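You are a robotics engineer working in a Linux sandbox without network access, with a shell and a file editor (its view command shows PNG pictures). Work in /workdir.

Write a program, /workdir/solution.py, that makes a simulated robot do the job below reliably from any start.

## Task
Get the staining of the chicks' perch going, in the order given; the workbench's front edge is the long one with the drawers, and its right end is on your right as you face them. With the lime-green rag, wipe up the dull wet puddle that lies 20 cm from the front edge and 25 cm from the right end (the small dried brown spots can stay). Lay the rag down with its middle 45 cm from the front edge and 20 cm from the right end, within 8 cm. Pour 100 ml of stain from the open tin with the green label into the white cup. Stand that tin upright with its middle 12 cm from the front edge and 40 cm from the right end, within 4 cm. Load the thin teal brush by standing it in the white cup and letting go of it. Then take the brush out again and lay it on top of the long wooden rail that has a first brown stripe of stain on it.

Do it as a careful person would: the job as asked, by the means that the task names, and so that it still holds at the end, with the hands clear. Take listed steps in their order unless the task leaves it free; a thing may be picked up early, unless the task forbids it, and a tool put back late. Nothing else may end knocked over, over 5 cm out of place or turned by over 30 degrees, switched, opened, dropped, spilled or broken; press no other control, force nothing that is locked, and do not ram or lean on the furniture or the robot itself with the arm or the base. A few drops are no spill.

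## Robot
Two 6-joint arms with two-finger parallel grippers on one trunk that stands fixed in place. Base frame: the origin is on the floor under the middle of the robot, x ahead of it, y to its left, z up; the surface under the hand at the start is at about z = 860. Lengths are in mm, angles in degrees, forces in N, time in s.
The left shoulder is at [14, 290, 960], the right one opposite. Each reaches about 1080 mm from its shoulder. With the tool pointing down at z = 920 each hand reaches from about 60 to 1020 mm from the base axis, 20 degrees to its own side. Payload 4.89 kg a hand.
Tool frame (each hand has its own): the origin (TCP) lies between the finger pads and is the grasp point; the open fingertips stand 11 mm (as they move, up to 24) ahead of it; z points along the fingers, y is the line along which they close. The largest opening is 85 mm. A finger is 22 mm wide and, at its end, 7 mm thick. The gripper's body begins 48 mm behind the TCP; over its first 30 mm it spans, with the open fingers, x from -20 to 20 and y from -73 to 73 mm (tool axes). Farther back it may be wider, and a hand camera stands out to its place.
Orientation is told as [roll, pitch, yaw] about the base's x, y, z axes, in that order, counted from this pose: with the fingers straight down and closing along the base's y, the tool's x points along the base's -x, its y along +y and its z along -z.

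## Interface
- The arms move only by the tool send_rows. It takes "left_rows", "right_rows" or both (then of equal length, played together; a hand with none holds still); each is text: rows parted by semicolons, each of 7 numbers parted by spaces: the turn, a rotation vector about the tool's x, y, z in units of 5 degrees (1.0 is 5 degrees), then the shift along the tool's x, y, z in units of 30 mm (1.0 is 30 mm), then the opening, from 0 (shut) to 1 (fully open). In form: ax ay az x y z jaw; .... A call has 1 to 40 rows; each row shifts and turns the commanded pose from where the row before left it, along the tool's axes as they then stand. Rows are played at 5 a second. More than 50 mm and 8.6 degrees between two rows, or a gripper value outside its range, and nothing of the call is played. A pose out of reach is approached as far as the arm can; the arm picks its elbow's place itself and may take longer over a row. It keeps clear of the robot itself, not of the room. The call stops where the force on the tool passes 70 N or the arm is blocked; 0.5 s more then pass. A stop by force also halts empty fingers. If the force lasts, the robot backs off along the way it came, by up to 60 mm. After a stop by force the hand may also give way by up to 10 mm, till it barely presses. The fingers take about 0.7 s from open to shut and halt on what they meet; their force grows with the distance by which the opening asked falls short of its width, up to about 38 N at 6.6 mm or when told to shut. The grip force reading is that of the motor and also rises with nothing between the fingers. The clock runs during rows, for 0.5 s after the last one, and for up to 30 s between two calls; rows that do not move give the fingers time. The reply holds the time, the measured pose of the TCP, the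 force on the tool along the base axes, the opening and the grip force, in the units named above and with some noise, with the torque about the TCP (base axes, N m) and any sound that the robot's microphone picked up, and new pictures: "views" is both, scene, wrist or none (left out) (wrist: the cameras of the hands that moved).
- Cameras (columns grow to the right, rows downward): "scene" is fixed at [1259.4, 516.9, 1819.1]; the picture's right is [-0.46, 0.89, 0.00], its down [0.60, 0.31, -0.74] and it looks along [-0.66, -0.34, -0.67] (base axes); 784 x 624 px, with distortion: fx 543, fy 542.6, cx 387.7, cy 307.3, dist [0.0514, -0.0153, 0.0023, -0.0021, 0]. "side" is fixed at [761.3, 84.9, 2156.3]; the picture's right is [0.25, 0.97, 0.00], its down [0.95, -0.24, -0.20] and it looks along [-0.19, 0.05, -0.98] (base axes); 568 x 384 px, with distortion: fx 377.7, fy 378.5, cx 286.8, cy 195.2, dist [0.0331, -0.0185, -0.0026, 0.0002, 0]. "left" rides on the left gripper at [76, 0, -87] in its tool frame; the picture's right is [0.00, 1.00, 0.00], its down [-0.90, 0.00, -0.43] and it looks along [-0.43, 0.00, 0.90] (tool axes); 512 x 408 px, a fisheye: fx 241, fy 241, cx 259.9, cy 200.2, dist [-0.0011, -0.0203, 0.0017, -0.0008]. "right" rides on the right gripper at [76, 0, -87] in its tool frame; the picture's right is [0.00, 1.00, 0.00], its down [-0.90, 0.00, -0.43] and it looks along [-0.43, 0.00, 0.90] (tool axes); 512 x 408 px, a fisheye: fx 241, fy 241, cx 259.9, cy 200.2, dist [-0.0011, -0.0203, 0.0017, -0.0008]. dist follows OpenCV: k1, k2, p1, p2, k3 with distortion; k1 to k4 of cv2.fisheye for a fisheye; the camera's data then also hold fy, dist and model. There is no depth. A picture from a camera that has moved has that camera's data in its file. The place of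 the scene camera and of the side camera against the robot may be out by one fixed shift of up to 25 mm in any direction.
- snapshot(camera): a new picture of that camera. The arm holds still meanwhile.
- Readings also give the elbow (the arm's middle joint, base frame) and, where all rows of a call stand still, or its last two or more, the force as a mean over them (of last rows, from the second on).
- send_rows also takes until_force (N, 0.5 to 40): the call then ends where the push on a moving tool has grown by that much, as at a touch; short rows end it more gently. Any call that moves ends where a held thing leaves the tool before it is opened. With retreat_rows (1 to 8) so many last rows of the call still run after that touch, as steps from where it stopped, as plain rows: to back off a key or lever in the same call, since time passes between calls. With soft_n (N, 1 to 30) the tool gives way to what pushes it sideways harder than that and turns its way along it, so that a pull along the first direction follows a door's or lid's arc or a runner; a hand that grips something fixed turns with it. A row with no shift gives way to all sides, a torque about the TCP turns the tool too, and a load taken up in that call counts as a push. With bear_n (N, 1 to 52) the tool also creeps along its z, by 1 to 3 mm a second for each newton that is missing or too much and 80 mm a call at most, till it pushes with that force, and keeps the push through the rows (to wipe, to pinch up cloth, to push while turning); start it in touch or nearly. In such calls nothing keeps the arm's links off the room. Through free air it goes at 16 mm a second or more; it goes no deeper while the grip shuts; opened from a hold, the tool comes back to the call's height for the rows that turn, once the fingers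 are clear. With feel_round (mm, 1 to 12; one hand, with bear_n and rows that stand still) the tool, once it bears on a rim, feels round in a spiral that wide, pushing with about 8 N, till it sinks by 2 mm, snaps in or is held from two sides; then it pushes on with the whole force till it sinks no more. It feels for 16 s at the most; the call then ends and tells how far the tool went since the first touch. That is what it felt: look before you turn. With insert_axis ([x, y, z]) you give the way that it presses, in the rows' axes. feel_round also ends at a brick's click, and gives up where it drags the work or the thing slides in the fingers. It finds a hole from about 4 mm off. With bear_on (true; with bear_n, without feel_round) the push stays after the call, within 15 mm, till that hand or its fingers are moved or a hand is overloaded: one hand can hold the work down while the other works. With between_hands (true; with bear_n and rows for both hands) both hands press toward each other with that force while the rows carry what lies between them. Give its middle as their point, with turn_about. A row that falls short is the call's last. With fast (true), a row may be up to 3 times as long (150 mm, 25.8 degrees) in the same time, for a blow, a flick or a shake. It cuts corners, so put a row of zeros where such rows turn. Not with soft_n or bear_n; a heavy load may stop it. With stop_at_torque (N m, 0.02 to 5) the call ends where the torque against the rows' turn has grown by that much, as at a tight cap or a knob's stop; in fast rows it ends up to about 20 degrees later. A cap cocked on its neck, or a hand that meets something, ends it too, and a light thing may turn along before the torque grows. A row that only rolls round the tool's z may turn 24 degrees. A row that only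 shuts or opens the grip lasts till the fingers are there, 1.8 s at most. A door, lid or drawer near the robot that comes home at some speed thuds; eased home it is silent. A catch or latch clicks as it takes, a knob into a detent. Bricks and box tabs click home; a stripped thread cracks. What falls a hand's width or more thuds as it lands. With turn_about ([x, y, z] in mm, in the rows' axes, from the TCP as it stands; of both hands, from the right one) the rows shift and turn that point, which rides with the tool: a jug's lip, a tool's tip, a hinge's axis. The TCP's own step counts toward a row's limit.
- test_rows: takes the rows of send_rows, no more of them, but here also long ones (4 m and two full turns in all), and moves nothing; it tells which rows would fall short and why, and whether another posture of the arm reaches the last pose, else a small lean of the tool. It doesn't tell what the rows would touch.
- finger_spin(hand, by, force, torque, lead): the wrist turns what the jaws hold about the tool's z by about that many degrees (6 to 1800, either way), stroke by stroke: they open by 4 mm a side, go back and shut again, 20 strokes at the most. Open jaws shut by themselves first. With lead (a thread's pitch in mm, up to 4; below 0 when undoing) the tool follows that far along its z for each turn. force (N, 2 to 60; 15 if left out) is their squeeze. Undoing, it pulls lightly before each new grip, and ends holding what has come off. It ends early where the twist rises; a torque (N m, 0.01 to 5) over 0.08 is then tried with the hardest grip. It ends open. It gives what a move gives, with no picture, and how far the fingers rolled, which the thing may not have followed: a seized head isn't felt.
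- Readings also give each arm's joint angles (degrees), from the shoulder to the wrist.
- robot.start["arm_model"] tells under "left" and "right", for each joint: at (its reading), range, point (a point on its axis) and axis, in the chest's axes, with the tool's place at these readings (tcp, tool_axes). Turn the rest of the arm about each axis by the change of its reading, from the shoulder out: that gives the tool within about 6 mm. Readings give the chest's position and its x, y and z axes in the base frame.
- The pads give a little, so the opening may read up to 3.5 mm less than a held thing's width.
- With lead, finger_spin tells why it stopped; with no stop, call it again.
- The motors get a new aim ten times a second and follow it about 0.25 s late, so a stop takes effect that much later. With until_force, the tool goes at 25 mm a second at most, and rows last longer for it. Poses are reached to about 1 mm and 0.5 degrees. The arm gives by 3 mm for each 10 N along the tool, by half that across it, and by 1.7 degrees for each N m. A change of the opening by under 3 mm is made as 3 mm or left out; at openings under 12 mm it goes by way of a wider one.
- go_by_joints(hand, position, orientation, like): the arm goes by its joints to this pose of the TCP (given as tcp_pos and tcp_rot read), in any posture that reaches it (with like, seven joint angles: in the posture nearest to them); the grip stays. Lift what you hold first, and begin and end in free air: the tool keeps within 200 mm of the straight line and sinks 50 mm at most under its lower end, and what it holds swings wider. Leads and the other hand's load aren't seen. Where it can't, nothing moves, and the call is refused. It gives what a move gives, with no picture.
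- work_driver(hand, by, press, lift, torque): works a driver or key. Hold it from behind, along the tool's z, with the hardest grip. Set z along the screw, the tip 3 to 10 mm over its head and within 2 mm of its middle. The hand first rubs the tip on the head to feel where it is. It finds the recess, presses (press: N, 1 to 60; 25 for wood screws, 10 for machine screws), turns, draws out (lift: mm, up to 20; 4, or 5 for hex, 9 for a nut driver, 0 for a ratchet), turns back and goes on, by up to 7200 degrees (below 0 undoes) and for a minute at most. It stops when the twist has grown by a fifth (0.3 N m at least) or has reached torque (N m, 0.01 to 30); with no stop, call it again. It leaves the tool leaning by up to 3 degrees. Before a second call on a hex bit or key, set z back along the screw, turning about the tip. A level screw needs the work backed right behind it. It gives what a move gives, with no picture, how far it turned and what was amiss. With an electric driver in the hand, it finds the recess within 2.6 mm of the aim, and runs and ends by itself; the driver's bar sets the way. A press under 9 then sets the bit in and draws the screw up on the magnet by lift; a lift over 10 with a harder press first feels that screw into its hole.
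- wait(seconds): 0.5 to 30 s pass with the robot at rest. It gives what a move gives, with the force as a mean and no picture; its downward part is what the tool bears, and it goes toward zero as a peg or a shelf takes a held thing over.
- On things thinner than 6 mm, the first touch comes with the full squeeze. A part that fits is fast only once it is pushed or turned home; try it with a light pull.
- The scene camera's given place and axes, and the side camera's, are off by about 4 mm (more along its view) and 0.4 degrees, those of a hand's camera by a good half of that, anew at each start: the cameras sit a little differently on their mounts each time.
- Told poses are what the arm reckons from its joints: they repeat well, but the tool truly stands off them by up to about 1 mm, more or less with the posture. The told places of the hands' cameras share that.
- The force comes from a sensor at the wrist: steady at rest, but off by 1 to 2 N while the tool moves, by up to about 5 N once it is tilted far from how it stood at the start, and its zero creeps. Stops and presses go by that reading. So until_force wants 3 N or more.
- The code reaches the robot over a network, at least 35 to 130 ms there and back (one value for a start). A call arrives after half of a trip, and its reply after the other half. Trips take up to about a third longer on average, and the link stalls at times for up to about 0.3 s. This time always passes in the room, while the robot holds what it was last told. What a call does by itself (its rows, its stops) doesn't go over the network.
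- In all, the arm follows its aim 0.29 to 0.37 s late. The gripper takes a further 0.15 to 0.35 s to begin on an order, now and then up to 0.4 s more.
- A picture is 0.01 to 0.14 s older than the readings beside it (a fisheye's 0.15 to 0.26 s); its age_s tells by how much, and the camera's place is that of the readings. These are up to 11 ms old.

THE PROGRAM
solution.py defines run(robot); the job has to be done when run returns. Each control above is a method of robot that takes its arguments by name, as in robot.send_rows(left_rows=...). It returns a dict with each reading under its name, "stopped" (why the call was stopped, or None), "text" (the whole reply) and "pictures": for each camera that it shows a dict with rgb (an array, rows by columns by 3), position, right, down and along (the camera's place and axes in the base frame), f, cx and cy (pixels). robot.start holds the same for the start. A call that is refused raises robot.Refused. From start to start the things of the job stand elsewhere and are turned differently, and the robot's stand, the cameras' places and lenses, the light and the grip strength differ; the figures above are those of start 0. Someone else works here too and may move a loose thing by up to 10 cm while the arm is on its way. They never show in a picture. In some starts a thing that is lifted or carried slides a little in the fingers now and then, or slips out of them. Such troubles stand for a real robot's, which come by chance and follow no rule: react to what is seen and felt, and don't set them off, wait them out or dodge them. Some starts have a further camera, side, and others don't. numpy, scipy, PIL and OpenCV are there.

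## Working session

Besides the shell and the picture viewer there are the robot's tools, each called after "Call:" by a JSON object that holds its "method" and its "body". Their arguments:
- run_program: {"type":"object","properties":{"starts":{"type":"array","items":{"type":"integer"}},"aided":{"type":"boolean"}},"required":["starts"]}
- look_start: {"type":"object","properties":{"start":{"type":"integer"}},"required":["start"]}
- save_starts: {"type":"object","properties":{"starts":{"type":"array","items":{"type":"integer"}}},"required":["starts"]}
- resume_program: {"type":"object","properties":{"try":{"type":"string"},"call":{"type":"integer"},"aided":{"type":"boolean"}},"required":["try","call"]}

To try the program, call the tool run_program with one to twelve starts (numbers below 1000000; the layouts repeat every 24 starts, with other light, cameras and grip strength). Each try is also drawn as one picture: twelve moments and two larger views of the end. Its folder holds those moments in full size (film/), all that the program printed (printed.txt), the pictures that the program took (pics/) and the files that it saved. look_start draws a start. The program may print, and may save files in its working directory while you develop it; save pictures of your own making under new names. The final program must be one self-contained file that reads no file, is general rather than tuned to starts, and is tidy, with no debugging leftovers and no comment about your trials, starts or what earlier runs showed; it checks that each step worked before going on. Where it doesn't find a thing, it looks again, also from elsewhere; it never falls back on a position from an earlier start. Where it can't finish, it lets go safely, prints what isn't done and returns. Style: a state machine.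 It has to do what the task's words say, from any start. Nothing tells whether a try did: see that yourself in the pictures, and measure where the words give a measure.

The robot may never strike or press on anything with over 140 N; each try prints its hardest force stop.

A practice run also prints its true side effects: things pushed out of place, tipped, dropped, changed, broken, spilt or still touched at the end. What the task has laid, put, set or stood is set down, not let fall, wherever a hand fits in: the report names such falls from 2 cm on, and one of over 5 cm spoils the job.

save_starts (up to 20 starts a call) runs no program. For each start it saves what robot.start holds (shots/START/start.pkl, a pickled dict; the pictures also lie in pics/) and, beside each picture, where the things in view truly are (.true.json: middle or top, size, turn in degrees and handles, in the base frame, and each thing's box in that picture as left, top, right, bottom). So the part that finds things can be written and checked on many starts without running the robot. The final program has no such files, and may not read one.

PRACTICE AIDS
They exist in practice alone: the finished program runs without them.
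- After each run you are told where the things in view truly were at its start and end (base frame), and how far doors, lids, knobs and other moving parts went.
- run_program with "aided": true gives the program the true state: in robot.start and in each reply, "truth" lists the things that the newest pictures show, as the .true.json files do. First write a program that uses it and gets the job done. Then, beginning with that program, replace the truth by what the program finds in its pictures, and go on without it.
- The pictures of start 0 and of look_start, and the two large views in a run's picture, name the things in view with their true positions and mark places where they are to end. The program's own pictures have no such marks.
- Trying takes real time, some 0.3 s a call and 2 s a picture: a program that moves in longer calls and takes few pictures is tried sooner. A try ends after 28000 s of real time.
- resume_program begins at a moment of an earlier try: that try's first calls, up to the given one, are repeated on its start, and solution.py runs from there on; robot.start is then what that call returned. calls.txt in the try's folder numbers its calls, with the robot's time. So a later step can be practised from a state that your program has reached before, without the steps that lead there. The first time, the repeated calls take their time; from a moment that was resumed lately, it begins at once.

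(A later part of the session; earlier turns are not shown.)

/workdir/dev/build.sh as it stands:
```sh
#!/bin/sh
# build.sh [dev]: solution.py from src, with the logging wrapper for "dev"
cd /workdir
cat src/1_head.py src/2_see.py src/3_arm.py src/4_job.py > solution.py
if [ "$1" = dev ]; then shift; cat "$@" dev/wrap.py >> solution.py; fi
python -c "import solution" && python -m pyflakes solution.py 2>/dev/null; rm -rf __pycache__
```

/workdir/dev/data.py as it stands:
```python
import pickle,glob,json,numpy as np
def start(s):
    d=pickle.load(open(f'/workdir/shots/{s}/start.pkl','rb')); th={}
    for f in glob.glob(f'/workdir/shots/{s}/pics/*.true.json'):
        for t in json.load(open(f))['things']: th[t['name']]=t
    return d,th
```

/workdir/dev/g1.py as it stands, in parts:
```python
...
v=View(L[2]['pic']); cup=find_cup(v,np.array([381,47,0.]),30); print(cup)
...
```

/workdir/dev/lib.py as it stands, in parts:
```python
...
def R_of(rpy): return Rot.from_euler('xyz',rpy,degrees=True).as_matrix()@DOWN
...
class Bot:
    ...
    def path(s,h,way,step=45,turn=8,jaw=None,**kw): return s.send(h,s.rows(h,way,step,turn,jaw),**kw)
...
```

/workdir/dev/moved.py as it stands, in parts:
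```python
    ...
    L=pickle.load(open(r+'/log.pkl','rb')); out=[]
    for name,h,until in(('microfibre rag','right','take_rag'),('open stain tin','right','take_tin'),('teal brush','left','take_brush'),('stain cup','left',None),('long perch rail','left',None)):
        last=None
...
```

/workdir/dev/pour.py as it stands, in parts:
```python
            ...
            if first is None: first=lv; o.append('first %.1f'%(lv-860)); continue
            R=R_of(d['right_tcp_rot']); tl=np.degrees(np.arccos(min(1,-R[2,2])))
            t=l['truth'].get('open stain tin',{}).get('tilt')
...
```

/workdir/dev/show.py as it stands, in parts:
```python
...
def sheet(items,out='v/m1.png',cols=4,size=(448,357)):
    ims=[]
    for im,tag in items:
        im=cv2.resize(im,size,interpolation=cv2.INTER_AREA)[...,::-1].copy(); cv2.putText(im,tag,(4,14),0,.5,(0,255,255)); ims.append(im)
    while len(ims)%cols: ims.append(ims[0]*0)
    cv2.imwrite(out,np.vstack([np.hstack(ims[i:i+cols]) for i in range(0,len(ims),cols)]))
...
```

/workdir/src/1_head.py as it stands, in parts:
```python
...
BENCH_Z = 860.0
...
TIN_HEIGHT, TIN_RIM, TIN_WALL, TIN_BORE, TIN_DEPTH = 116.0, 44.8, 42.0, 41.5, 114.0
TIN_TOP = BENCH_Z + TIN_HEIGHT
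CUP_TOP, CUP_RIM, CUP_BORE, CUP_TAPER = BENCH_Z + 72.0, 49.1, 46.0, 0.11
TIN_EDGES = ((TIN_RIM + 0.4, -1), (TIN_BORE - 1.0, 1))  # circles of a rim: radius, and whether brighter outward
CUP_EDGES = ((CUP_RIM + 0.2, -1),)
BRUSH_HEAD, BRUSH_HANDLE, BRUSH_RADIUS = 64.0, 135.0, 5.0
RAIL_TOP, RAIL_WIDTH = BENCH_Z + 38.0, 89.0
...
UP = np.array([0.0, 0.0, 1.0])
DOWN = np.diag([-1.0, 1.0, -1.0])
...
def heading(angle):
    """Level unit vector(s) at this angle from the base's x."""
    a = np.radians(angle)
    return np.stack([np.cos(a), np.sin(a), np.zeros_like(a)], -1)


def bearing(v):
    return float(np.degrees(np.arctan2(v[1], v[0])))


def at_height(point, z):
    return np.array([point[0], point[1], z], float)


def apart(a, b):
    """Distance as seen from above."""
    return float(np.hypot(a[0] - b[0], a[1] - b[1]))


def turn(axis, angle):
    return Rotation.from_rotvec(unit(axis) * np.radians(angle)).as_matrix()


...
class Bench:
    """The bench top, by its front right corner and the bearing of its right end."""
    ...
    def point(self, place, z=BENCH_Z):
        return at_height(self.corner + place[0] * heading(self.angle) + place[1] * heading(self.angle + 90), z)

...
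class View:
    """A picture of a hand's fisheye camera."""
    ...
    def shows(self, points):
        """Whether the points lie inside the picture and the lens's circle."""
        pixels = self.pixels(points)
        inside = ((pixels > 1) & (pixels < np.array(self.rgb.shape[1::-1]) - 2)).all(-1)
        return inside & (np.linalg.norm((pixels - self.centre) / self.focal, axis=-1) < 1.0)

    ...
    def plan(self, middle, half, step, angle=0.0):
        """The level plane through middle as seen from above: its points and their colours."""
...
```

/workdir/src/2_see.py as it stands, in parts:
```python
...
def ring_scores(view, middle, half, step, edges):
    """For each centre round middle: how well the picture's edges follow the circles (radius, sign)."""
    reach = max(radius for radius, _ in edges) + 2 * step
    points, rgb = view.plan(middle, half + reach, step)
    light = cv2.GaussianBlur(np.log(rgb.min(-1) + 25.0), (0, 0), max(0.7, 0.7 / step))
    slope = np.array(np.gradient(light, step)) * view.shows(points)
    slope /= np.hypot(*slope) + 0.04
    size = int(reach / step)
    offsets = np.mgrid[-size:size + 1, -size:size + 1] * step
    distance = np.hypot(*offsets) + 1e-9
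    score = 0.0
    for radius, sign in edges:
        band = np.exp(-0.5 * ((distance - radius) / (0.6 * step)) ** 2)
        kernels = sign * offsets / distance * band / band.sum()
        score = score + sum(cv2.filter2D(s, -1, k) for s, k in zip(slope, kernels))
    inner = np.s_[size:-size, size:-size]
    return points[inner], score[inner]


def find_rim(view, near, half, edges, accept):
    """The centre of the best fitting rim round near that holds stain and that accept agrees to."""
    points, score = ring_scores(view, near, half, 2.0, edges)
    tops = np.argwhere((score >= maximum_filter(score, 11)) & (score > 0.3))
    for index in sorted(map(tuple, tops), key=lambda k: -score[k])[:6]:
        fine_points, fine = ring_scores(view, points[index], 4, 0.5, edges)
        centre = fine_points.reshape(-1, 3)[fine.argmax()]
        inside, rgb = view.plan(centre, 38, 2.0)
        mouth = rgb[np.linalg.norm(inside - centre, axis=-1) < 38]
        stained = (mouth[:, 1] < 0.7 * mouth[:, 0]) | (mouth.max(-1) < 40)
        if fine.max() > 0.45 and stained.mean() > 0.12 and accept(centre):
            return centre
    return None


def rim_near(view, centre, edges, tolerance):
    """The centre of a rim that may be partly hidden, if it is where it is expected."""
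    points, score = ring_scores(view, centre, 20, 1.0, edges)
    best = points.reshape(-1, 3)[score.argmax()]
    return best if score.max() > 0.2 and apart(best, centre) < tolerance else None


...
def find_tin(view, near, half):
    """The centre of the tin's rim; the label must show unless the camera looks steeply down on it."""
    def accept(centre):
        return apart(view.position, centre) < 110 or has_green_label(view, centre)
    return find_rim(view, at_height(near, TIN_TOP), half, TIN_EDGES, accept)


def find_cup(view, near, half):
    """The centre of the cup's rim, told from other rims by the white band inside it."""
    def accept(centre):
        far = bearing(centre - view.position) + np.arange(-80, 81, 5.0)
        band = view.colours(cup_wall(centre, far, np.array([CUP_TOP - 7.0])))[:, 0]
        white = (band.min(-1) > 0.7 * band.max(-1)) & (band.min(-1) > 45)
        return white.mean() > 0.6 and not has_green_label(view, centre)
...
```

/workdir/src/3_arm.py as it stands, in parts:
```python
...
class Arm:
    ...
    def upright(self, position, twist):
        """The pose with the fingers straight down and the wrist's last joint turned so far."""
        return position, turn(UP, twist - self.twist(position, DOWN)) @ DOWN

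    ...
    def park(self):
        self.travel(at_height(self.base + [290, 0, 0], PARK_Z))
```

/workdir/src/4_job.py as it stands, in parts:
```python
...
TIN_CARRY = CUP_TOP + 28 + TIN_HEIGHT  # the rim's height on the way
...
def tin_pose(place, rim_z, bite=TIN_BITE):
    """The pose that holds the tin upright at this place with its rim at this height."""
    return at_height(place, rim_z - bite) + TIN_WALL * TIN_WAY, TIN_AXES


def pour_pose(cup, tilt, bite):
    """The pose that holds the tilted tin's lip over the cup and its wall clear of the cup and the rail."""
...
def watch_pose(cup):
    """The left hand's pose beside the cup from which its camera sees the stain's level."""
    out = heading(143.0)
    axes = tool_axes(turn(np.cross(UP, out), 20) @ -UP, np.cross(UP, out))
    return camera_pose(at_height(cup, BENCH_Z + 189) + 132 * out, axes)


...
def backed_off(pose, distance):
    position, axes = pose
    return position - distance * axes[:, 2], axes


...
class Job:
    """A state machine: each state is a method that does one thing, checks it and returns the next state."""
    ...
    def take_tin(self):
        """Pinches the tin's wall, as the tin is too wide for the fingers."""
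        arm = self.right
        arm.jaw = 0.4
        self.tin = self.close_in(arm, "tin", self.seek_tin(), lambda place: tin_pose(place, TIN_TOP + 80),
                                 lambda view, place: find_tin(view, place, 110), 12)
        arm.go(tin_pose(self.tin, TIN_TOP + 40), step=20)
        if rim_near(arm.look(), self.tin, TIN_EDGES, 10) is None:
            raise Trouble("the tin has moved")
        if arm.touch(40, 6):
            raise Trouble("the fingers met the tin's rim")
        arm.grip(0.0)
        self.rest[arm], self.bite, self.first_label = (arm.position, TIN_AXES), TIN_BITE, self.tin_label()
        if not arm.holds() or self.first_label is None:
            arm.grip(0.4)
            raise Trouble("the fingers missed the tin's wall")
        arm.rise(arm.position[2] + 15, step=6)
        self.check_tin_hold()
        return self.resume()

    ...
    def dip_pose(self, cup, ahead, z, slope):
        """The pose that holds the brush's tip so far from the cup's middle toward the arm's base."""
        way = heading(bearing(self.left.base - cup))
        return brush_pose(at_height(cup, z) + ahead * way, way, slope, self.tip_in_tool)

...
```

```bash
cd /workdir && cat > dev/t1.py <<'EOF'
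import sys,time,pickle,glob,copy; sys.path.insert(0,'dev')
from data import *; from show import *; from lib import R_of
exec(''.join(open(f'src/{n}.py').read() for n in('1_head','2_see','3_arm','4_job')))
np.set_printoptions(precision=2,suppress=True,linewidth=200)
items=[]
for r in sorted(glob.glob('runs/009*')+glob.glob('runs/010*'))[::-1]:
    L=pickle.load(open(r+'/log.pkl','rb')); o=[]; seen=set()
    for l in L:
        if l['tag'] in('watch_cup/close_in','watch_cup/seek_cup/search','stand_brush/close_in','stand_brush','retake_brush','retake_brush/close_in') and l['tag'] not in seen and 'stain cup' in l['truth']:
            seen.add(l['tag']); v=View(l['pic']); c=at_height(l['truth']['stain cup']['centre'],932)
            p,s=ring_scores(v,c,10,.5,CUP_EDGES); e=p.reshape(-1,3)[s.argmax()]; o.append('%.2f(%.0f)'%(s.max(),apart(e,c)))
            if l['tag']=='watch_cup/close_in':
                im=v.plan(c,70,.5,bearing(c-v.position))[1].astype(np.uint8).copy(); 
                for k in range(0,360,15): q=(140+2*49.1*heading(k)[:2]).astype(int); im[q[0]-1:q[0]+1,q[1]-1:q[1]+1]=(0,255,0)
                items.append((im,r[9:]+' %.2f'%s.max()))
    print(r[5:],*o)
sheet(items,cols=6,size=(281,281))
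EOF
python dev/t1.py
```

```text
010_start71 0.61(1) 0.39(3)
010_start69 0.62(2) 0.60(2) 0.64(2) 0.29(1) 0.43(2) 0.45(2)
010_start68 0.59(1) 0.71(1) 0.68(1) 0.35(4) 0.39(1) 0.47(3)
010_start67 0.72(3) 0.72(2)
010_start66 0.72(4) 0.63(4) 0.67(4) 0.50(3) 0.69(3) 0.72(4)
010_start65 0.70(5) 0.73(4) 0.70(3) 0.48(2) 0.62(3) 0.66(3)
010_start64 0.75(2) 0.73(1) 0.67(2) 0.39(3) 0.68(3) 0.70(3)
010_start62 0.68(3) 0.77(3) 0.71(1) 0.43(1) 0.69(1) 0.69(1)
010_start61 0.80(2) 0.83(2) 0.75(1) 0.49(2) 0.70(1) 0.70(1)
010_start55 0.68(2) 0.68(2) 0.66(2) 0.53(4) 0.66(3) 0.62(3)
010_start51 0.72(1) 0.82(1) 0.71(2) 0.47(2) 0.70(1) 0.71(1)
010_start0
009_start8 0.75(3) 0.67(4) 0.68(4) 0.48(4) 0.60(5) 0.60(4)
009_start39 0.59(4) 0.52(2) 0.60(1) 0.26(7) 0.54(1) 0.44(2)
009_start36 0.67(1) 0.61(1) 0.69(1) 0.28(3) 0.43(3) 0.45(3)
009_start35 0.76(6) 0.75(3) 0.61(4) 0.22(4) 0.47(4) 0.42(3)
009_start34 0.73(3) 0.57(3) 0.46(3) 0.30(5) 0.54(2) 0.49(2)
009_start33 0.65(1) 0.46(4) 0.61(1) 0.34(4) 0.42(3) 0.41(3)
009_start30 0.63(1) 0.74(3) 0.68(2) 0.41(4) 0.68(3) 0.72(3)
009_start3 0.51(4) 0.50(4) 0.55(3) 0.33(6) 0.45(7) 0.48(6)
009_start29 0.61(2) 0.56(1) 0.59(1) 0.35(5) 0.43(5) 0.56(5)
009_start28 0.60(3) 0.72(4) 0.73(4) 0.40(6) 0.60(5) 0.65(5)
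009_start26 0.57(1) 0.72(1) 0.67(1) 0.29(4) 0.53(4) 0.41(2)
009_start25 0.67(4) 0.79(4) 0.68(1) 0.32(6) 0.58(1) 0.57(1)
```

View /workdir/v/m1.png

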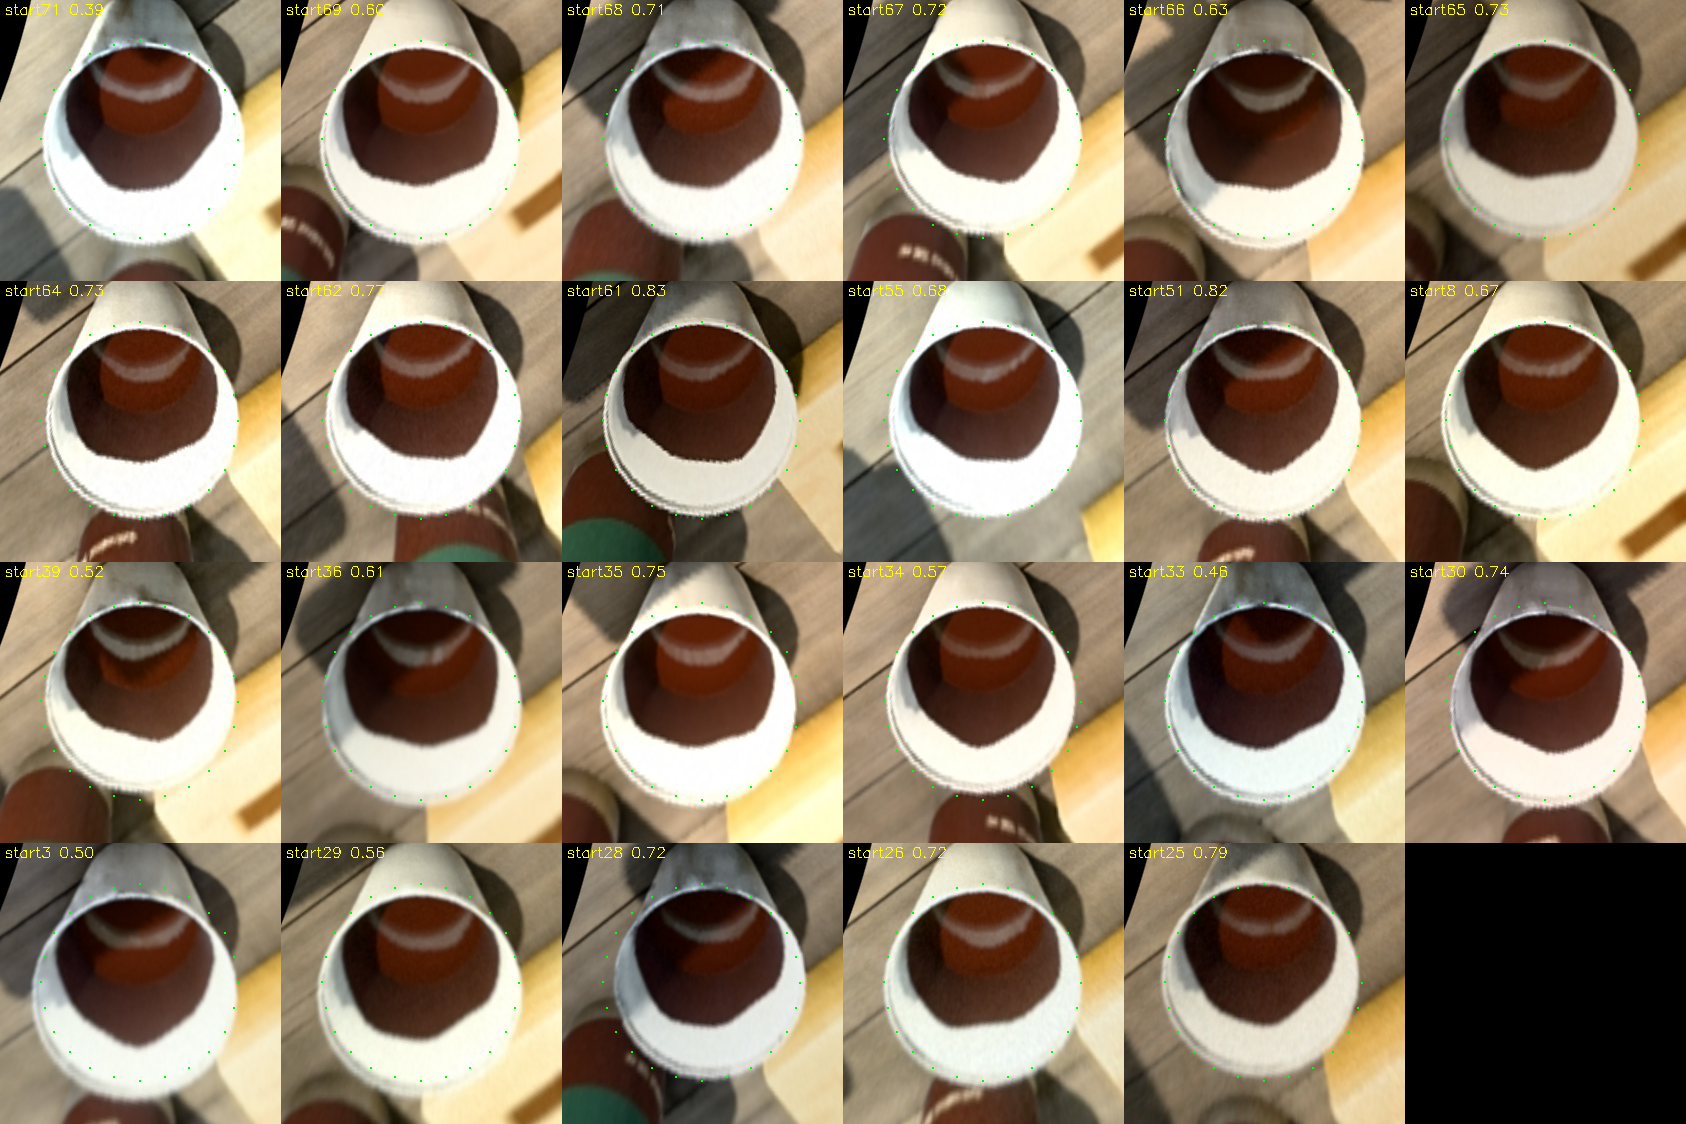

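```bash
cd /workdir && cat > dev/t1.py <<'EOF'
import sys,time,pickle,glob,copy; sys.path.insert(0,'dev')
from data import *; from show import *; from lib import R_of
src=''.join(open(f'src/{n}.py').read() for n in('1_head','2_see','3_arm','4_job'))
exec(src.replace('(0.6 * step)','max(SIG,0.6 * step)'))
np.set_printoptions(precision=2,suppress=True,linewidth=200)
tags=('watch_cup/seek_cup/search','watch_cup/close_in','pour/poured/read_level','stand_brush/close_in','stand_brush','retake_brush','retake_brush/close_in')
D={t:[] for t in tags}
for r in sorted(glob.glob('runs/009*')+glob.glob('runs/010*'))[::-1]:
    L=pickle.load(open(r+'/log.pkl','rb')); last={}
    for l in L:
        if l['tag'] in tags and 'stain cup' in l['truth']:
            if l['tag'].startswith('pour') and np.degrees(np.arccos(min(1,-R_of(l['rd']['right_tcp_rot'])[2,2])))<50: continue
            last[l['tag']]=l
    for t,l in last.items(): D[t].append((View(l['pic']),at_height(l['truth']['stain cup']['centre'],932)))
for SIG,step,E in [(0,.5,CUP_EDGES),(0,1,CUP_EDGES)]+[(0.8,.5,((49.3,-1),(r,1))) for r in(45,46,47)]+[(0,1,((49.3,-1),(r,1))) for r in(45,46,47)]+[(0,2,CUP_EDGES),(0,2,((49.3,-1),(46,1))),(0,2,((49.3,-1),(45,1)))]:
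    o=[]
    for t in tags:
        S=[];Er=[]
        for v,c in D[t]:
            p,s=ring_scores(v,c,12,step,E); S.append(s.max()); Er.append(apart(p.reshape(-1,3)[s.argmax()],c))
        o.append('%.2f/%.2f e%.1f/%.0f'%(min(S),np.median(S),np.mean(Er),max(Er)))
    print(SIG,step,E,*o,sep=' | ')
EOF
python dev/t1.py
```

```text
0 | 0.5 | ((49.300000000000004, -1),) | 0.51/0.67 e2.6/6 | 0.37/0.71 e2.3/4 | 0.43/0.62 e2.5/4 | 0.46/0.67 e2.1/4 | 0.26/0.35 e4.2/12 | 0.39/0.58 e2.9/7 | 0.41/0.57 e2.9/6
0 | 1 | ((49.300000000000004, -1),) | 0.50/0.65 e2.7/6 | 0.33/0.65 e2.6/4 | 0.43/0.59 e2.6/5 | 0.47/0.64 e2.2/4 | 0.25/0.34 e4.5/12 | 0.39/0.51 e3.3/7 | 0.38/0.53 e3.2/7
0.8 | 0.5 | ((49.3, -1), (45, 1)) | 0.87/1.07 e2.8/6 | 0.59/0.80 e2.4/4 | 0.61/0.72 e2.3/5 | 0.50/0.85 e2.1/4 | 0.22/0.42 e3.5/8 | 0.55/0.69 e2.9/6 | 0.49/0.67 e2.8/6
0.8 | 0.5 | ((49.3, -1), (46, 1)) | 0.72/0.89 e2.7/6 | 0.44/0.81 e2.5/4 | 0.51/0.75 e2.5/4 | 0.22/0.73 e2.7/11 | 0.21/0.46 e3.4/7 | 0.42/0.76 e2.8/6 | 0.40/0.65 e2.6/5
0.8 | 0.5 | ((49.3, -1), (47, 1)) | 0.46/0.61 e2.4/6 | 0.26/0.69 e2.4/5 | 0.29/0.64 e2.4/5 | 0.15/0.53 e3.1/12 | 0.23/0.41 e2.9/6 | 0.27/0.73 e2.5/5 | 0.32/0.77 e2.7/5
0 | 1 | ((49.3, -1), (45, 1)) | 0.89/1.08 e2.8/6 | 0.63/0.83 e2.3/5 | 0.63/0.77 e2.4/5 | 0.54/0.90 e2.4/4 | 0.24/0.46 e3.5/8 | 0.60/0.74 e3.0/6 | 0.52/0.71 e2.9/6
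0 | 1 | ((49.3, -1), (46, 1)) | 0.74/0.90 e2.6/5 | 0.47/0.84 e2.5/4 | 0.55/0.77 e2.5/4 | 0.23/0.76 e3.0/15 | 0.24/0.52 e3.1/7 | 0.45/0.83 e2.7/6 | 0.44/0.69 e2.6/5
0 | 1 | ((49.3, -1), (47, 1)) | 0.48/0.62 e2.5/5 | 0.29/0.70 e2.5/5 | 0.31/0.68 e2.5/5 | 0.16/0.51 e3.3/15 | 0.27/0.47 e2.8/6 | 0.28/0.76 e2.5/6 | 0.34/0.83 e2.6/5
0 | 2 | ((49.300000000000004, -1),) | 0.38/0.53 e3.5/7 | 0.34/0.55 e3.1/5 | 0.45/0.53 e4.0/7 | 0.49/0.55 e2.4/4 | 0.27/0.32 e6.4/14 | 0.39/0.46 e4.7/10 | 0.39/0.48 e5.0/10
0 | 2 | ((49.3, -1), (46, 1)) | 0.56/0.65 e3.1/6 | 0.30/0.50 e2.8/5 | 0.25/0.44 e3.0/10 | 0.21/0.48 e2.9/9 | 0.16/0.29 e4.8/13 | 0.35/0.44 e2.9/5 | 0.31/0.45 e2.9/5
0 | 2 | ((49.3, -1), (45, 1)) | 0.72/0.86 e3.3/7 | 0.43/0.65 e3.0/5 | 0.37/0.59 e3.1/5 | 0.38/0.72 e2.5/4 | 0.18/0.33 e4.9/13 | 0.39/0.57 e3.0/5 | 0.42/0.52 e3.2/6
```

```bash
cd /workdir && nproc && sed -i 's/^for SIG,step,E in .*/for SIG,step,E in [(s,st,((49.3,-1),(r,1))) for s,st in((.8,.5),(0,2)) for r in(43,44,44.5)]:/' dev/t1.py && python dev/t1.py && cat > dev/t2.py <<'EOF'
import sys,time,pickle,glob,copy; sys.path.insert(0,'dev')
from data import *; from show import *; from lib import R_of
src=''.join(open(f'src/{n}.py').read() for n in('1_head','2_see','3_arm','4_job'))
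exec(src.replace('(0.6 * step)','max(SIG,0.6 * step)'))
np.set_printoptions(precision=2,suppress=True,linewidth=200)
tags=('take_tin/seek_tin/search','take_tin/close_in','take_tin','check_tin','review/seek_tin/search')
D={t:[] for t in tags}
for r in sorted(glob.glob('runs/009*')+glob.glob('runs/010*'))[::-1]:
    L=pickle.load(open(r+'/log.pkl','rb')); last={}
    for l in L:
        if l['tag'] in tags and 'open stain tin' in l['truth']: last[l['tag']]=l
    for t,l in last.items(): D[t].append((View(l['pic']),at_height(l['truth']['open stain tin']['centre'],976)))
for SIG,step,E in [(0,.5,TIN_EDGES),(0.8,.5,TIN_EDGES),(0,1,TIN_EDGES),(0,2,TIN_EDGES)]:
    o=[]
    for t in tags:
        S=[];Er=[]
        for v,c in D[t]:
            p,s=ring_scores(v,c,12,step,E); S.append(s.max()); Er.append(apart(p.reshape(-1,3)[s.argmax()],c))
        o.append('%.2f/%.2f e%.1f/%.0f'%(min(S),np.median(S),np.mean(Er),max(Er)))
    print(SIG,step,*o,sep=' | ')
EOF
python dev/t2.py
```

```text
2
0.8 | 0.5 | ((49.3, -1), (43, 1)) | 0.98/1.17 e2.8/6 | 0.62/0.81 e3.2/7 | 0.53/0.76 e3.7/7 | 0.82/1.06 e2.2/4 | 0.24/0.37 e4.2/12 | 0.62/0.76 e3.7/7 | 0.56/0.69 e3.7/7
0.8 | 0.5 | ((49.3, -1), (44, 1)) | 0.94/1.13 e2.8/6 | 0.67/0.81 e2.7/6 | 0.56/0.71 e2.9/6 | 0.70/0.96 e2.1/4 | 0.29/0.38 e3.8/10 | 0.56/0.71 e3.2/6 | 0.57/0.68 e3.2/6
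0.8 | 0.5 | ((49.3, -1), (44.5, 1)) | 0.91/1.10 e2.8/6 | 0.66/0.82 e2.5/5 | 0.61/0.71 e2.5/5 | 0.60/0.91 e2.2/4 | 0.31/0.40 e3.7/9 | 0.54/0.70 e3.0/6 | 0.53/0.71 e3.0/6
0 | 2 | ((49.3, -1), (43, 1)) | 0.92/1.09 e3.8/7 | 0.64/0.84 e3.7/8 | 0.54/0.84 e4.4/7 | 0.85/1.02 e2.8/5 | 0.26/0.39 e5.0/11 | 0.67/0.85 e4.3/9 | 0.60/0.79 e4.4/9
0 | 2 | ((49.3, -1), (44, 1)) | 0.85/1.00 e3.8/7 | 0.55/0.77 e3.1/5 | 0.47/0.72 e3.4/6 | 0.64/0.91 e2.5/5 | 0.23/0.36 e4.4/11 | 0.55/0.73 e3.6/8 | 0.51/0.64 e3.7/9
0 | 2 | ((49.3, -1), (44.5, 1)) | 0.80/0.94 e3.5/7 | 0.49/0.71 e3.1/5 | 0.43/0.65 e3.1/5 | 0.51/0.82 e2.6/5 | 0.24/0.34 e4.3/11 | 0.46/0.65 e3.4/8 | 0.44/0.56 e3.5/6
0 | 0.5 | 0.78/1.18 e4.9/11 | 0.75/1.10 e2.7/5 | 0.51/0.96 e3.2/5 | 0.77/1.08 e2.8/5 | 1.00/1.27 e3.5/8
0.8 | 0.5 | 0.71/1.12 e4.9/10 | 0.66/1.02 e2.6/5 | 0.39/0.84 e3.6/9 | 0.67/0.94 e2.8/5 | 0.93/1.22 e3.6/7
0 | 1 | 0.73/1.15 e4.9/11 | 0.73/1.06 e2.6/5 | 0.45/0.91 e3.8/9 | 0.73/0.99 e2.9/5 | 0.95/1.23 e3.5/8
0 | 2 | 0.67/0.98 e4.8/10 | 0.67/0.88 e2.5/4 | 0.46/0.76 e3.2/5 | 0.65/0.81 e2.8/5 | 0.78/1.01 e4.0/7
```

```bash
cd /workdir && python - <<'EOF'
p='src/1_head.py'; s=open(p).read()
s=s.replace('''TIN_EDGES = ((TIN_RIM + 0.4, -1), (TIN_BORE - 1.0, 1))  # circles of a rim: radius, and whether brighter outward
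CUP_EDGES = ((CUP_RIM + 0.2, -1),)
''','''TIN_EDGES = (TIN_BORE - 1.0, TIN_RIM + 0.4)  # the radii between which a rim looks bright
CUP_EDGES = (CUP_BORE - 1.5, CUP_RIM + 0.2)
''')
open(p,'w').write(s)
p='src/2_see.py'; s=open(p).read()
s=s.replace('''how well the picture's edges follow the circles (radius, sign)."""
    reach = max(radius for radius, _ in edges) + 2 * step''','''how well the picture shows a bright ring between the two radii."""
    reach = edges[1] + 2 * step + 1''')
s=s.replace('''    for radius, sign in edges:
        band = np.exp(-0.5 * ((distance - radius) / (0.6 * step)) ** 2)''','''    for radius, sign in zip(edges, (1, -1)):
        band = np.exp(-0.5 * ((distance - radius) / (0.6 * max(step, 1.0))) ** 2)''')
a=s.index('def find_rim('); b=s.index('def rim_near(')
s=s[:a]+'''def stained_share(view, centre):
    """How much of the mouth with this centre, as far as it shows, has the colour of the stain."""
    points, rgb = view.plan(centre, 38, 2.0)
    mouth = rgb[(np.linalg.norm(points - centre, axis=-1) < 38) & view.shows(points)]
    return np.sum((mouth[:, 1] < 0.7 * mouth[:, 0]) | (mouth.max(-1) < 40)) / max(len(mouth), 1)


def find_rim(view, near, half, edges, accept):
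    """The centre of the best fitting rim round near that holds stain and that accept agrees to."""
    points, score = ring_scores(view, near, half, 2.0, edges)
    tops = np.argwhere((score >= maximum_filter(score, 11)) & (score > 0.3))
    for index in sorted(map(tuple, tops), key=lambda k: -score[k])[:6]:
        fine_points, fine = ring_scores(view, points[index], 4, 0.5, edges)
        centre = fine_points.reshape(-1, 3)[fine.argmax()]
        if fine.max() > 0.42 and stained_share(view, centre) > 0.12 and accept(centre):
            return centre
    return None


'''+s[b:]
open(p,'w').write(s)
EOF
cat > dev/c3.py <<'EOF'
import sys,time,pickle,glob,copy; sys.path.insert(0,'dev')
from data import *; from show import *; from lib import R_of
exec(''.join(open(f'src/{n}.py').read() for n in('1_head','2_see','3_arm','4_job')))
np.set_printoptions(precision=0,suppress=True,linewidth=200)
def e(a,b): return 'NONE' if a is None or b is None else '%.0f'%apart(a,b)
for r in sorted(sum((glob.glob(f'runs/{a}*') for a in sys.argv[1:]),[])):
    L=pickle.load(open(r+'/log.pkl','rb')); o=[]; cup=tin=None; lv=[]; fp=[]
    d0,th=start(int(r.split('start')[1])%24); w=th['workbench']['top']; B=Bench(np.array([w[0]-385,w[1]-800,860.]),0.); T={}
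    for i,l in enumerate(L):
        v=View(l['pic']); t=l['tag']; T.update(l['truth']); C=np.array(T.get('stain cup',th['stain cup'])['centre']); N=np.array(T.get('open stain tin',th['open stain tin'])['centre'])
        if t.endswith('seek_cup/search'): cup=find_cup(v,B.point((250,600)),300); o+=['cup',e(cup,C)]
        elif t in('watch_cup/close_in','stand_brush/close_in'): cup=find_cup(v,C,110); o+=[e(cup,C)]
        elif 'read_level' in t: f=rim_near(v,cup,CUP_EDGES,99); lv.append(99 if f is None else apart(f,cup))
        elif t=='stand_brush': o+=['st %.2f/%.2f'%(stained_share(v,cup),max(stained_share(v,cup+90*heading(a)) for a in range(0,360,45))),e(rim_near(v,cup,CUP_EDGES,99),cup)]
        elif t.startswith('retake_brush'): o+=['re',e(find_cup(v,cup,30),C)]
        elif t.endswith('seek_tin/search'): tin=find_tin(v,B.point((280,450)),300); o+=['tin',e(tin,N)]
        elif t in('take_tin/close_in','check_tin'): tin=find_tin(v,N,110); o+=[e(tin,N)]
        elif t=='take_tin': o+=['near',e(rim_near(v,tin,TIN_EDGES,99),tin)]
        if 'search' in t or 'survey' in t or t in('check_rag','check_brush','take_brush/close_in'):
            for nm,fn,X,ed,z in(('cup',find_cup,C,CUP_EDGES,932),('tin',find_tin,N,TIN_EDGES,976)):
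                fr=find_rim
                def find_rim(view,near,half,edges,accept): return fr(view,near,half,edges,lambda c: apart(c,X)>20 and accept(c))
                f=fn(v,B.point((260,520)),380); find_rim=fr
                if f is not None: fp.append((nm,i,t,f,e(f,C),e(f,N)))
    print(r[5:],*o,'level %.0f'%max(lv or [0]),fp)
EOF
time python dev/c3.py 009 010
```

```text
009_start25 cup 4 5 tin 3 3 near 2 3 1 st 0.58/0.30 4 re 4 re 4 tin 2 level 1 []
009_start26 cup 2 1 tin 4 2 near 1 2 1 st 0.56/0.33 4 re 2 re 2 tin 3 level 3 []
009_start28 cup 3 3 tin 4 3 near 1 2 4 st 0.59/0.42 5 re 4 re 4 tin 4 level 1 []
009_start29 cup 2 1 tin 6 5 near 3 4 2 st 0.58/0.54 4 re 5 re 5 tin 4 level 0 []
009_start3 cup 5 4 tin 5 4 near 1 4 3 st 0.55/0.47 4 re 6 re 6 tin 3 level 1 []
009_start30 cup 1 2 tin 10 2 3 near 10 1 3 st 0.61/0.33 5 re 2 re 2 tin 7 level 0 []
009_start33 cup 1 4 tin 7 2 near 4 3 0 st 0.61/0.34 3 re 4 re 3 tin 3 level 0 []
009_start34 cup 4 3 tin 3 5 near 0 5 3 st 0.56/0.43 1 re 3 re 3 tin 2 level 1 []
009_start35 cup 6 3 tin 4 2 near 2 3 4 st 0.55/0.37 2 re 4 re 4 tin 3 level 1 []
009_start36 cup 1 2 tin 4 3 near 2 3 1 st 0.60/0.30 5 re 3 re 3 tin 2 level 1 []
009_start39 cup 4 3 tin 5 1 near 2 1 1 st 0.51/0.30 0 re 1 re 1 tin NONE tin 5 level 1 []
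009_start8 cup 4 6 tin 0 1 near 0 1 4 st 0.53/0.25 2 re 6 re 5 tin 0 level 1 []
010_start0 tin 3 2 near 2 level 0 []
010_start51 cup 1 1 tin 4 4 near 1 4 1 st 0.56/0.56 2 re 1 re 1 tin 2 level 1 [('tin', 41, 'seek_rail/search', array([327.,  -4., 976.]), '143', '27')]
010_start55 cup 2 1 tin 6 2 near 2 2 2 st 0.54/0.26 2 re 3 re 3 tin 5 level 1 [('tin', 8, 'watch_cup/seek_cup/search', array([298., 105., 976.]), '201', '444'), ('tin', 40, 'seek_rail/search', array([298., 105., 976.]), '201', '363'), ('tin', 41, 'take_brush/search', array([298., 105., 976.]), '201', '363')]
010_start61 cup 3 3 tin 6 4 near 3 3 1 st 0.59/0.61 2 re 2 re 2 tin 5 level 0 []
010_start62 cup 4 4 tin 4 1 near 3 2 1 st 0.58/0.20 3 re 2 re 2 tin 2 level 1 []
010_start64 cup 3 1 tin 7 3 near 2 3 2 st 0.61/0.47 4 re 2 re 2 tin 5 level 1 []
010_start65 cup 5 4 tin 3 3 near 0 3 3 st 0.58/0.69 2 re 3 re 3 tin 4 level 1 []
010_start66 cup 4 1 tin 6 2 near 2 2 4 st 0.61/0.39 2 re 3 re 3 tin 6 level 0 []
010_start67 cup 3 2 tin 4 2 near 1 3 level 1 []
010_start68 cup 1 1 tin 3 2 near 0 2 1 st 0.58/0.52 4 re 2 re 2 tin 2 level 2 []
010_start69 cup 2 2 tin 8 3 near 2 3 2 st 0.60/0.47 3 re 5 re 5 tin 6 level 1 []
010_start71 cup 1 3 cup 1 3 cup 1 3 cup 1 3 cup 1 3 level 0 []
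real	1m34.844s
user	1m34.243s
sys	0m1.037s
```

```bash
cd /workdir && cat > dev/exp_reach.py <<'EOF'

import pickle
def long_rows(arm,poses):
    out=[]; P,R=arm.position,arm.axes
    for p,a in poses:
        out.append(np.r_[Rotation.from_matrix(R.T@a).as_rotvec(degrees=True)/5,R.T@(p-P)/30,1.0]); P,R=p,a
    return ';'.join(' '.join('%.4f'%v for v in r) for r in out)
def run(robot):
    j=Job(robot); L,R=j.left,j.right; L.park(); R.park(); res={}
    def test(arm,poses):
        try: r=robot._r.test_rows(**{arm.side+'_rows':long_rows(arm,poses)})
        except robot.Refused as e: return {'text':'REFUSED '+str(e)}
        return {k:v for k,v in r.items() if k!='pictures'}
    print(test(L,[(np.array([246,428,1050.]),DOWN),(np.array([246,428,884.]),DOWN)]))
    print(test(L,[(np.array([346,428,1050.]),DOWN),(np.array([346,428,884.]),DOWN)]))
    for x in (200,220,240,260,280,300,320):
        for y in (200,250,300,340,380,420,460,500,550,600):
            for lean in (0,15,30):
                p=np.array([x,y,884.]); a=turn([0,1,0],lean)@DOWN
                res['brush',x,y,lean]=test(L,[(p+170*UP,a),(p,a)])['text']
    for x in (300,370,450,550,620):
        for y in (-150,-50,50,150,280):
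            c=np.array([x,y,CUP_TOP])
            res['pour',x,y]=test(R,[R.upright(np.array([450,-250,1100.]),-70),tin_pose(c-[0,150,0],TIN_CARRY)]+[pour_pose(c,t,8) for t in(20,40,50,60,70,80)])['text']
            w=watch_pose(c); res['watch',x,y]=test(L,[(at_height(w[0],1050),w[1]),w])['text']
            res['dip',x,y]=test(L,[j.dip_pose(c,60,CUP_TOP+50,20),j.dip_pose(c,5,CUP_TOP+13,47),j.dip_pose(c,32,BENCH_Z+9,45),backed_off(j.dip_pose(c,32,BENCH_Z+9,45),67)])['text']
    for x in (250,330,400,500,750):
        for y in (-300,-200,-100,0,120):
            c=np.array([x,y,0]); res['tin',x,y]=test(R,[R.upright(np.array([450,-250,1100.]),-70),tin_pose(c,TIN_CARRY),tin_pose(c,TIN_TOP)])['text']
    pickle.dump(res,open('res.pkl','wb'))
EOF
dev/build.sh dev dev/exp_reach.py
```

```text
(no output)
```

Call:
{"method": "run_program", "body": {"starts": [67], "aided": true}}

```text
start 67: the program ran to its end; ended at 46 s after 314 calls; force stops 0; side effects: none; picture: runs/011_start67/film.png
truly, at the start (base frame, mm): microfibre rag middle [822.0, -262.0, 863.0], its own corners [[688.0, -143.0, 863.0], [701.0, -386.0, 863.0], [947.0, -376.0, 863.0], [935.0, -132.0, 863.0]], 100% lying open; workbench top [595.0, 370.0, 860.0], turned -90.0 degrees; open stain tin middle [491.0, 30.0, 918.0], turned -165.0 degrees; stain cup middle [395.0, 178.0, 896.0], turned 75.0 degrees; teal brush middle [289.0, 427.0, 865.0], turned -1.0 degrees; long perch rail middle [540.0, 500.0, 879.0], turned -90.0 degrees; red brush middle [650.0, 230.0, 865.0], turned -86.0 degrees
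truly, at the end (base frame, mm): microfibre rag middle [822.0, -262.0, 863.0], its own corners [[688.0, -143.0, 863.0], [701.0, -386.0, 863.0], [947.0, -376.0, 863.0], [935.0, -132.0, 863.0]], 100% lying open; workbench top [595.0, 370.0, 860.0], turned -90.0 degrees; open stain tin middle [491.0, 30.0, 918.0], turned -165.0 degrees; stain cup middle [395.0, 178.0, 896.0], turned 75.0 degrees; teal brush middle [289.0, 427.0, 865.0], turned -1.0 degrees; long perch rail middle [540.0, 500.0, 879.0], turned -90.0 degrees; stirring stick middle [285.0, 720.0, 862.0], turned -90.0 degrees; middle bench drawer middle [416.0, 370.0, 730.0], slid to 0.0 (shut 0.0, open 330.0); sanding block middle [685.0, 470.0, 875.0], turned -96.0 degrees
truly, parts that move: middle bench drawer slides from 0 (shut) to 330 (open) mm: 0 at the start, 0 to 0 on the way, 0 at the end
aw': -165.0, 'tilt': 0, 'foot_top_z': [860.0, 976.0]}, {'name': 'stain cup', 'centre': [395.0, 178.0, 896.0], 'size': [98.0, 96.0, 72.0], 'yaw': 75.0, 'tilt': 0, 'foot_top_z': [860.0, 932.0]}, {'name': 'teal brush', 'centre': [289.0, 427.0, 865.0], 'size': [199.0, 14.0, 10.0], 'yaw': -1.0, 'tilt': 0, 'foot_top_z': [860.0, 870.0]}, {'name': 'long perch rail', 'centre': [540.0, 500.0, 879.0], 'size': [770.0, 89.0, 38.0], 'yaw': -90.0, 'tilt': 0, 'foot_top_z': [860.0, 898.0]}, {'name': 'stirring stick', 'centre': [285.0, 720.0, 862.0], 'size': [22.0, 4.0, 230.0], 'yaw': -90.0, 'tilt': 90, 'foot_top_z': [860.0, 864.0]}, {'name': 'middle bench drawer', 'centre': [416.0, 370.0, 730.0], 'handles': [[182.0, 370.0, 751.0]], 'moves': 'slides', 'axis': [-1.0, 0.0, 0.0], 'now': 0.0, 'shut_open': [0.0, 330.0]}, {'name': 'sanding block', 'centre': [685.0, 470.0, 875.0], 'size': [110.0, 62.0, 30.0], 'yaw': -96.0, 'tilt': 0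, 'foot_top_z': [860.0, 890.0]}]}
{'stopped': None, 'text': 'every row is in reach', 'every row is in reach': '', 'truth': [{'name': 'microfibre rag', 'centre': [822.0, -262.0, 863.0], 'corners': [[947.0, -376.0, 863.0], [935.0, -132.0, 863.0], [688.0, -143.0, 863.0], [701.0, -386.0, 863.0]], 'top_z': 865.0, 'own_corners': [[688.0, -143.0, 863.0], [701.0, -386.0, 863.0], [947.0, -376.0, 863.0], [935.0, -132.0, 863.0]], 'lies_open': 1.0}, {'name': 'workbench', 'top': [595.0, 370.0, 860.0], 'size': [1560.0, 730.0], 'yaw': -90.0}, {'name': 'open stain tin', 'centre': [491.0, 30.0, 918.0], 'size': [90.0, 88.0, 116.0], 'yaw': -165.0, 'tilt': 0, 'foot_top_z': [860.0, 976.0]}, {'name': 'stain cup', 'centre': [395.0, 178.0, 896.0], 'size': [98.0, 96.0, 72.0], 'yaw': 75.0, 'tilt': 0, 'foot_top_z': [860.0, 932.0]}, {'name': 'teal brush', 'centre': [289.0, 427.0, 865.0], 'size': [199.0, 14.0, 10.0], 'yaw': -1.0, 'tilt': 0, 'foot_top_z': [860.0, 870.0]}, {'name': 'long perch rail', 'centre': [540.0, 500.0, 879.0], 'size': [770.0, 89.0, 38.0], 'yaw': -90.0, 'tilt': 0, 'foot_top_z': [860.0, 898.0]}, {'name': 'stirring stick', 'centre': [285.0, 720.0, 862.0], 'size': [22.0, 4.0, 230.0], 'yaw': -90.0, 'tilt': 90, 'foot_top_z': [860.0, 864.0]}, {'name': 'middle bench drawer', 'centre': [416.0, 370.0, 730.0], 'handles': [[182.0, 370.0, 751.0]], 'moves': 'slides', 'axis': [-1.0, 0.0, 0.0], 'now': 0.0, 'shut_open': [0.0, 330.0]}, {'name': 'sanding block', 'centre': [685.0, 470.0, 875.0], 'size': [110.0, 62.0, 30.0], 'yaw': -96.0, 'tilt': 0, 'foot_top_z': [860.0, 890.0]}]}
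```

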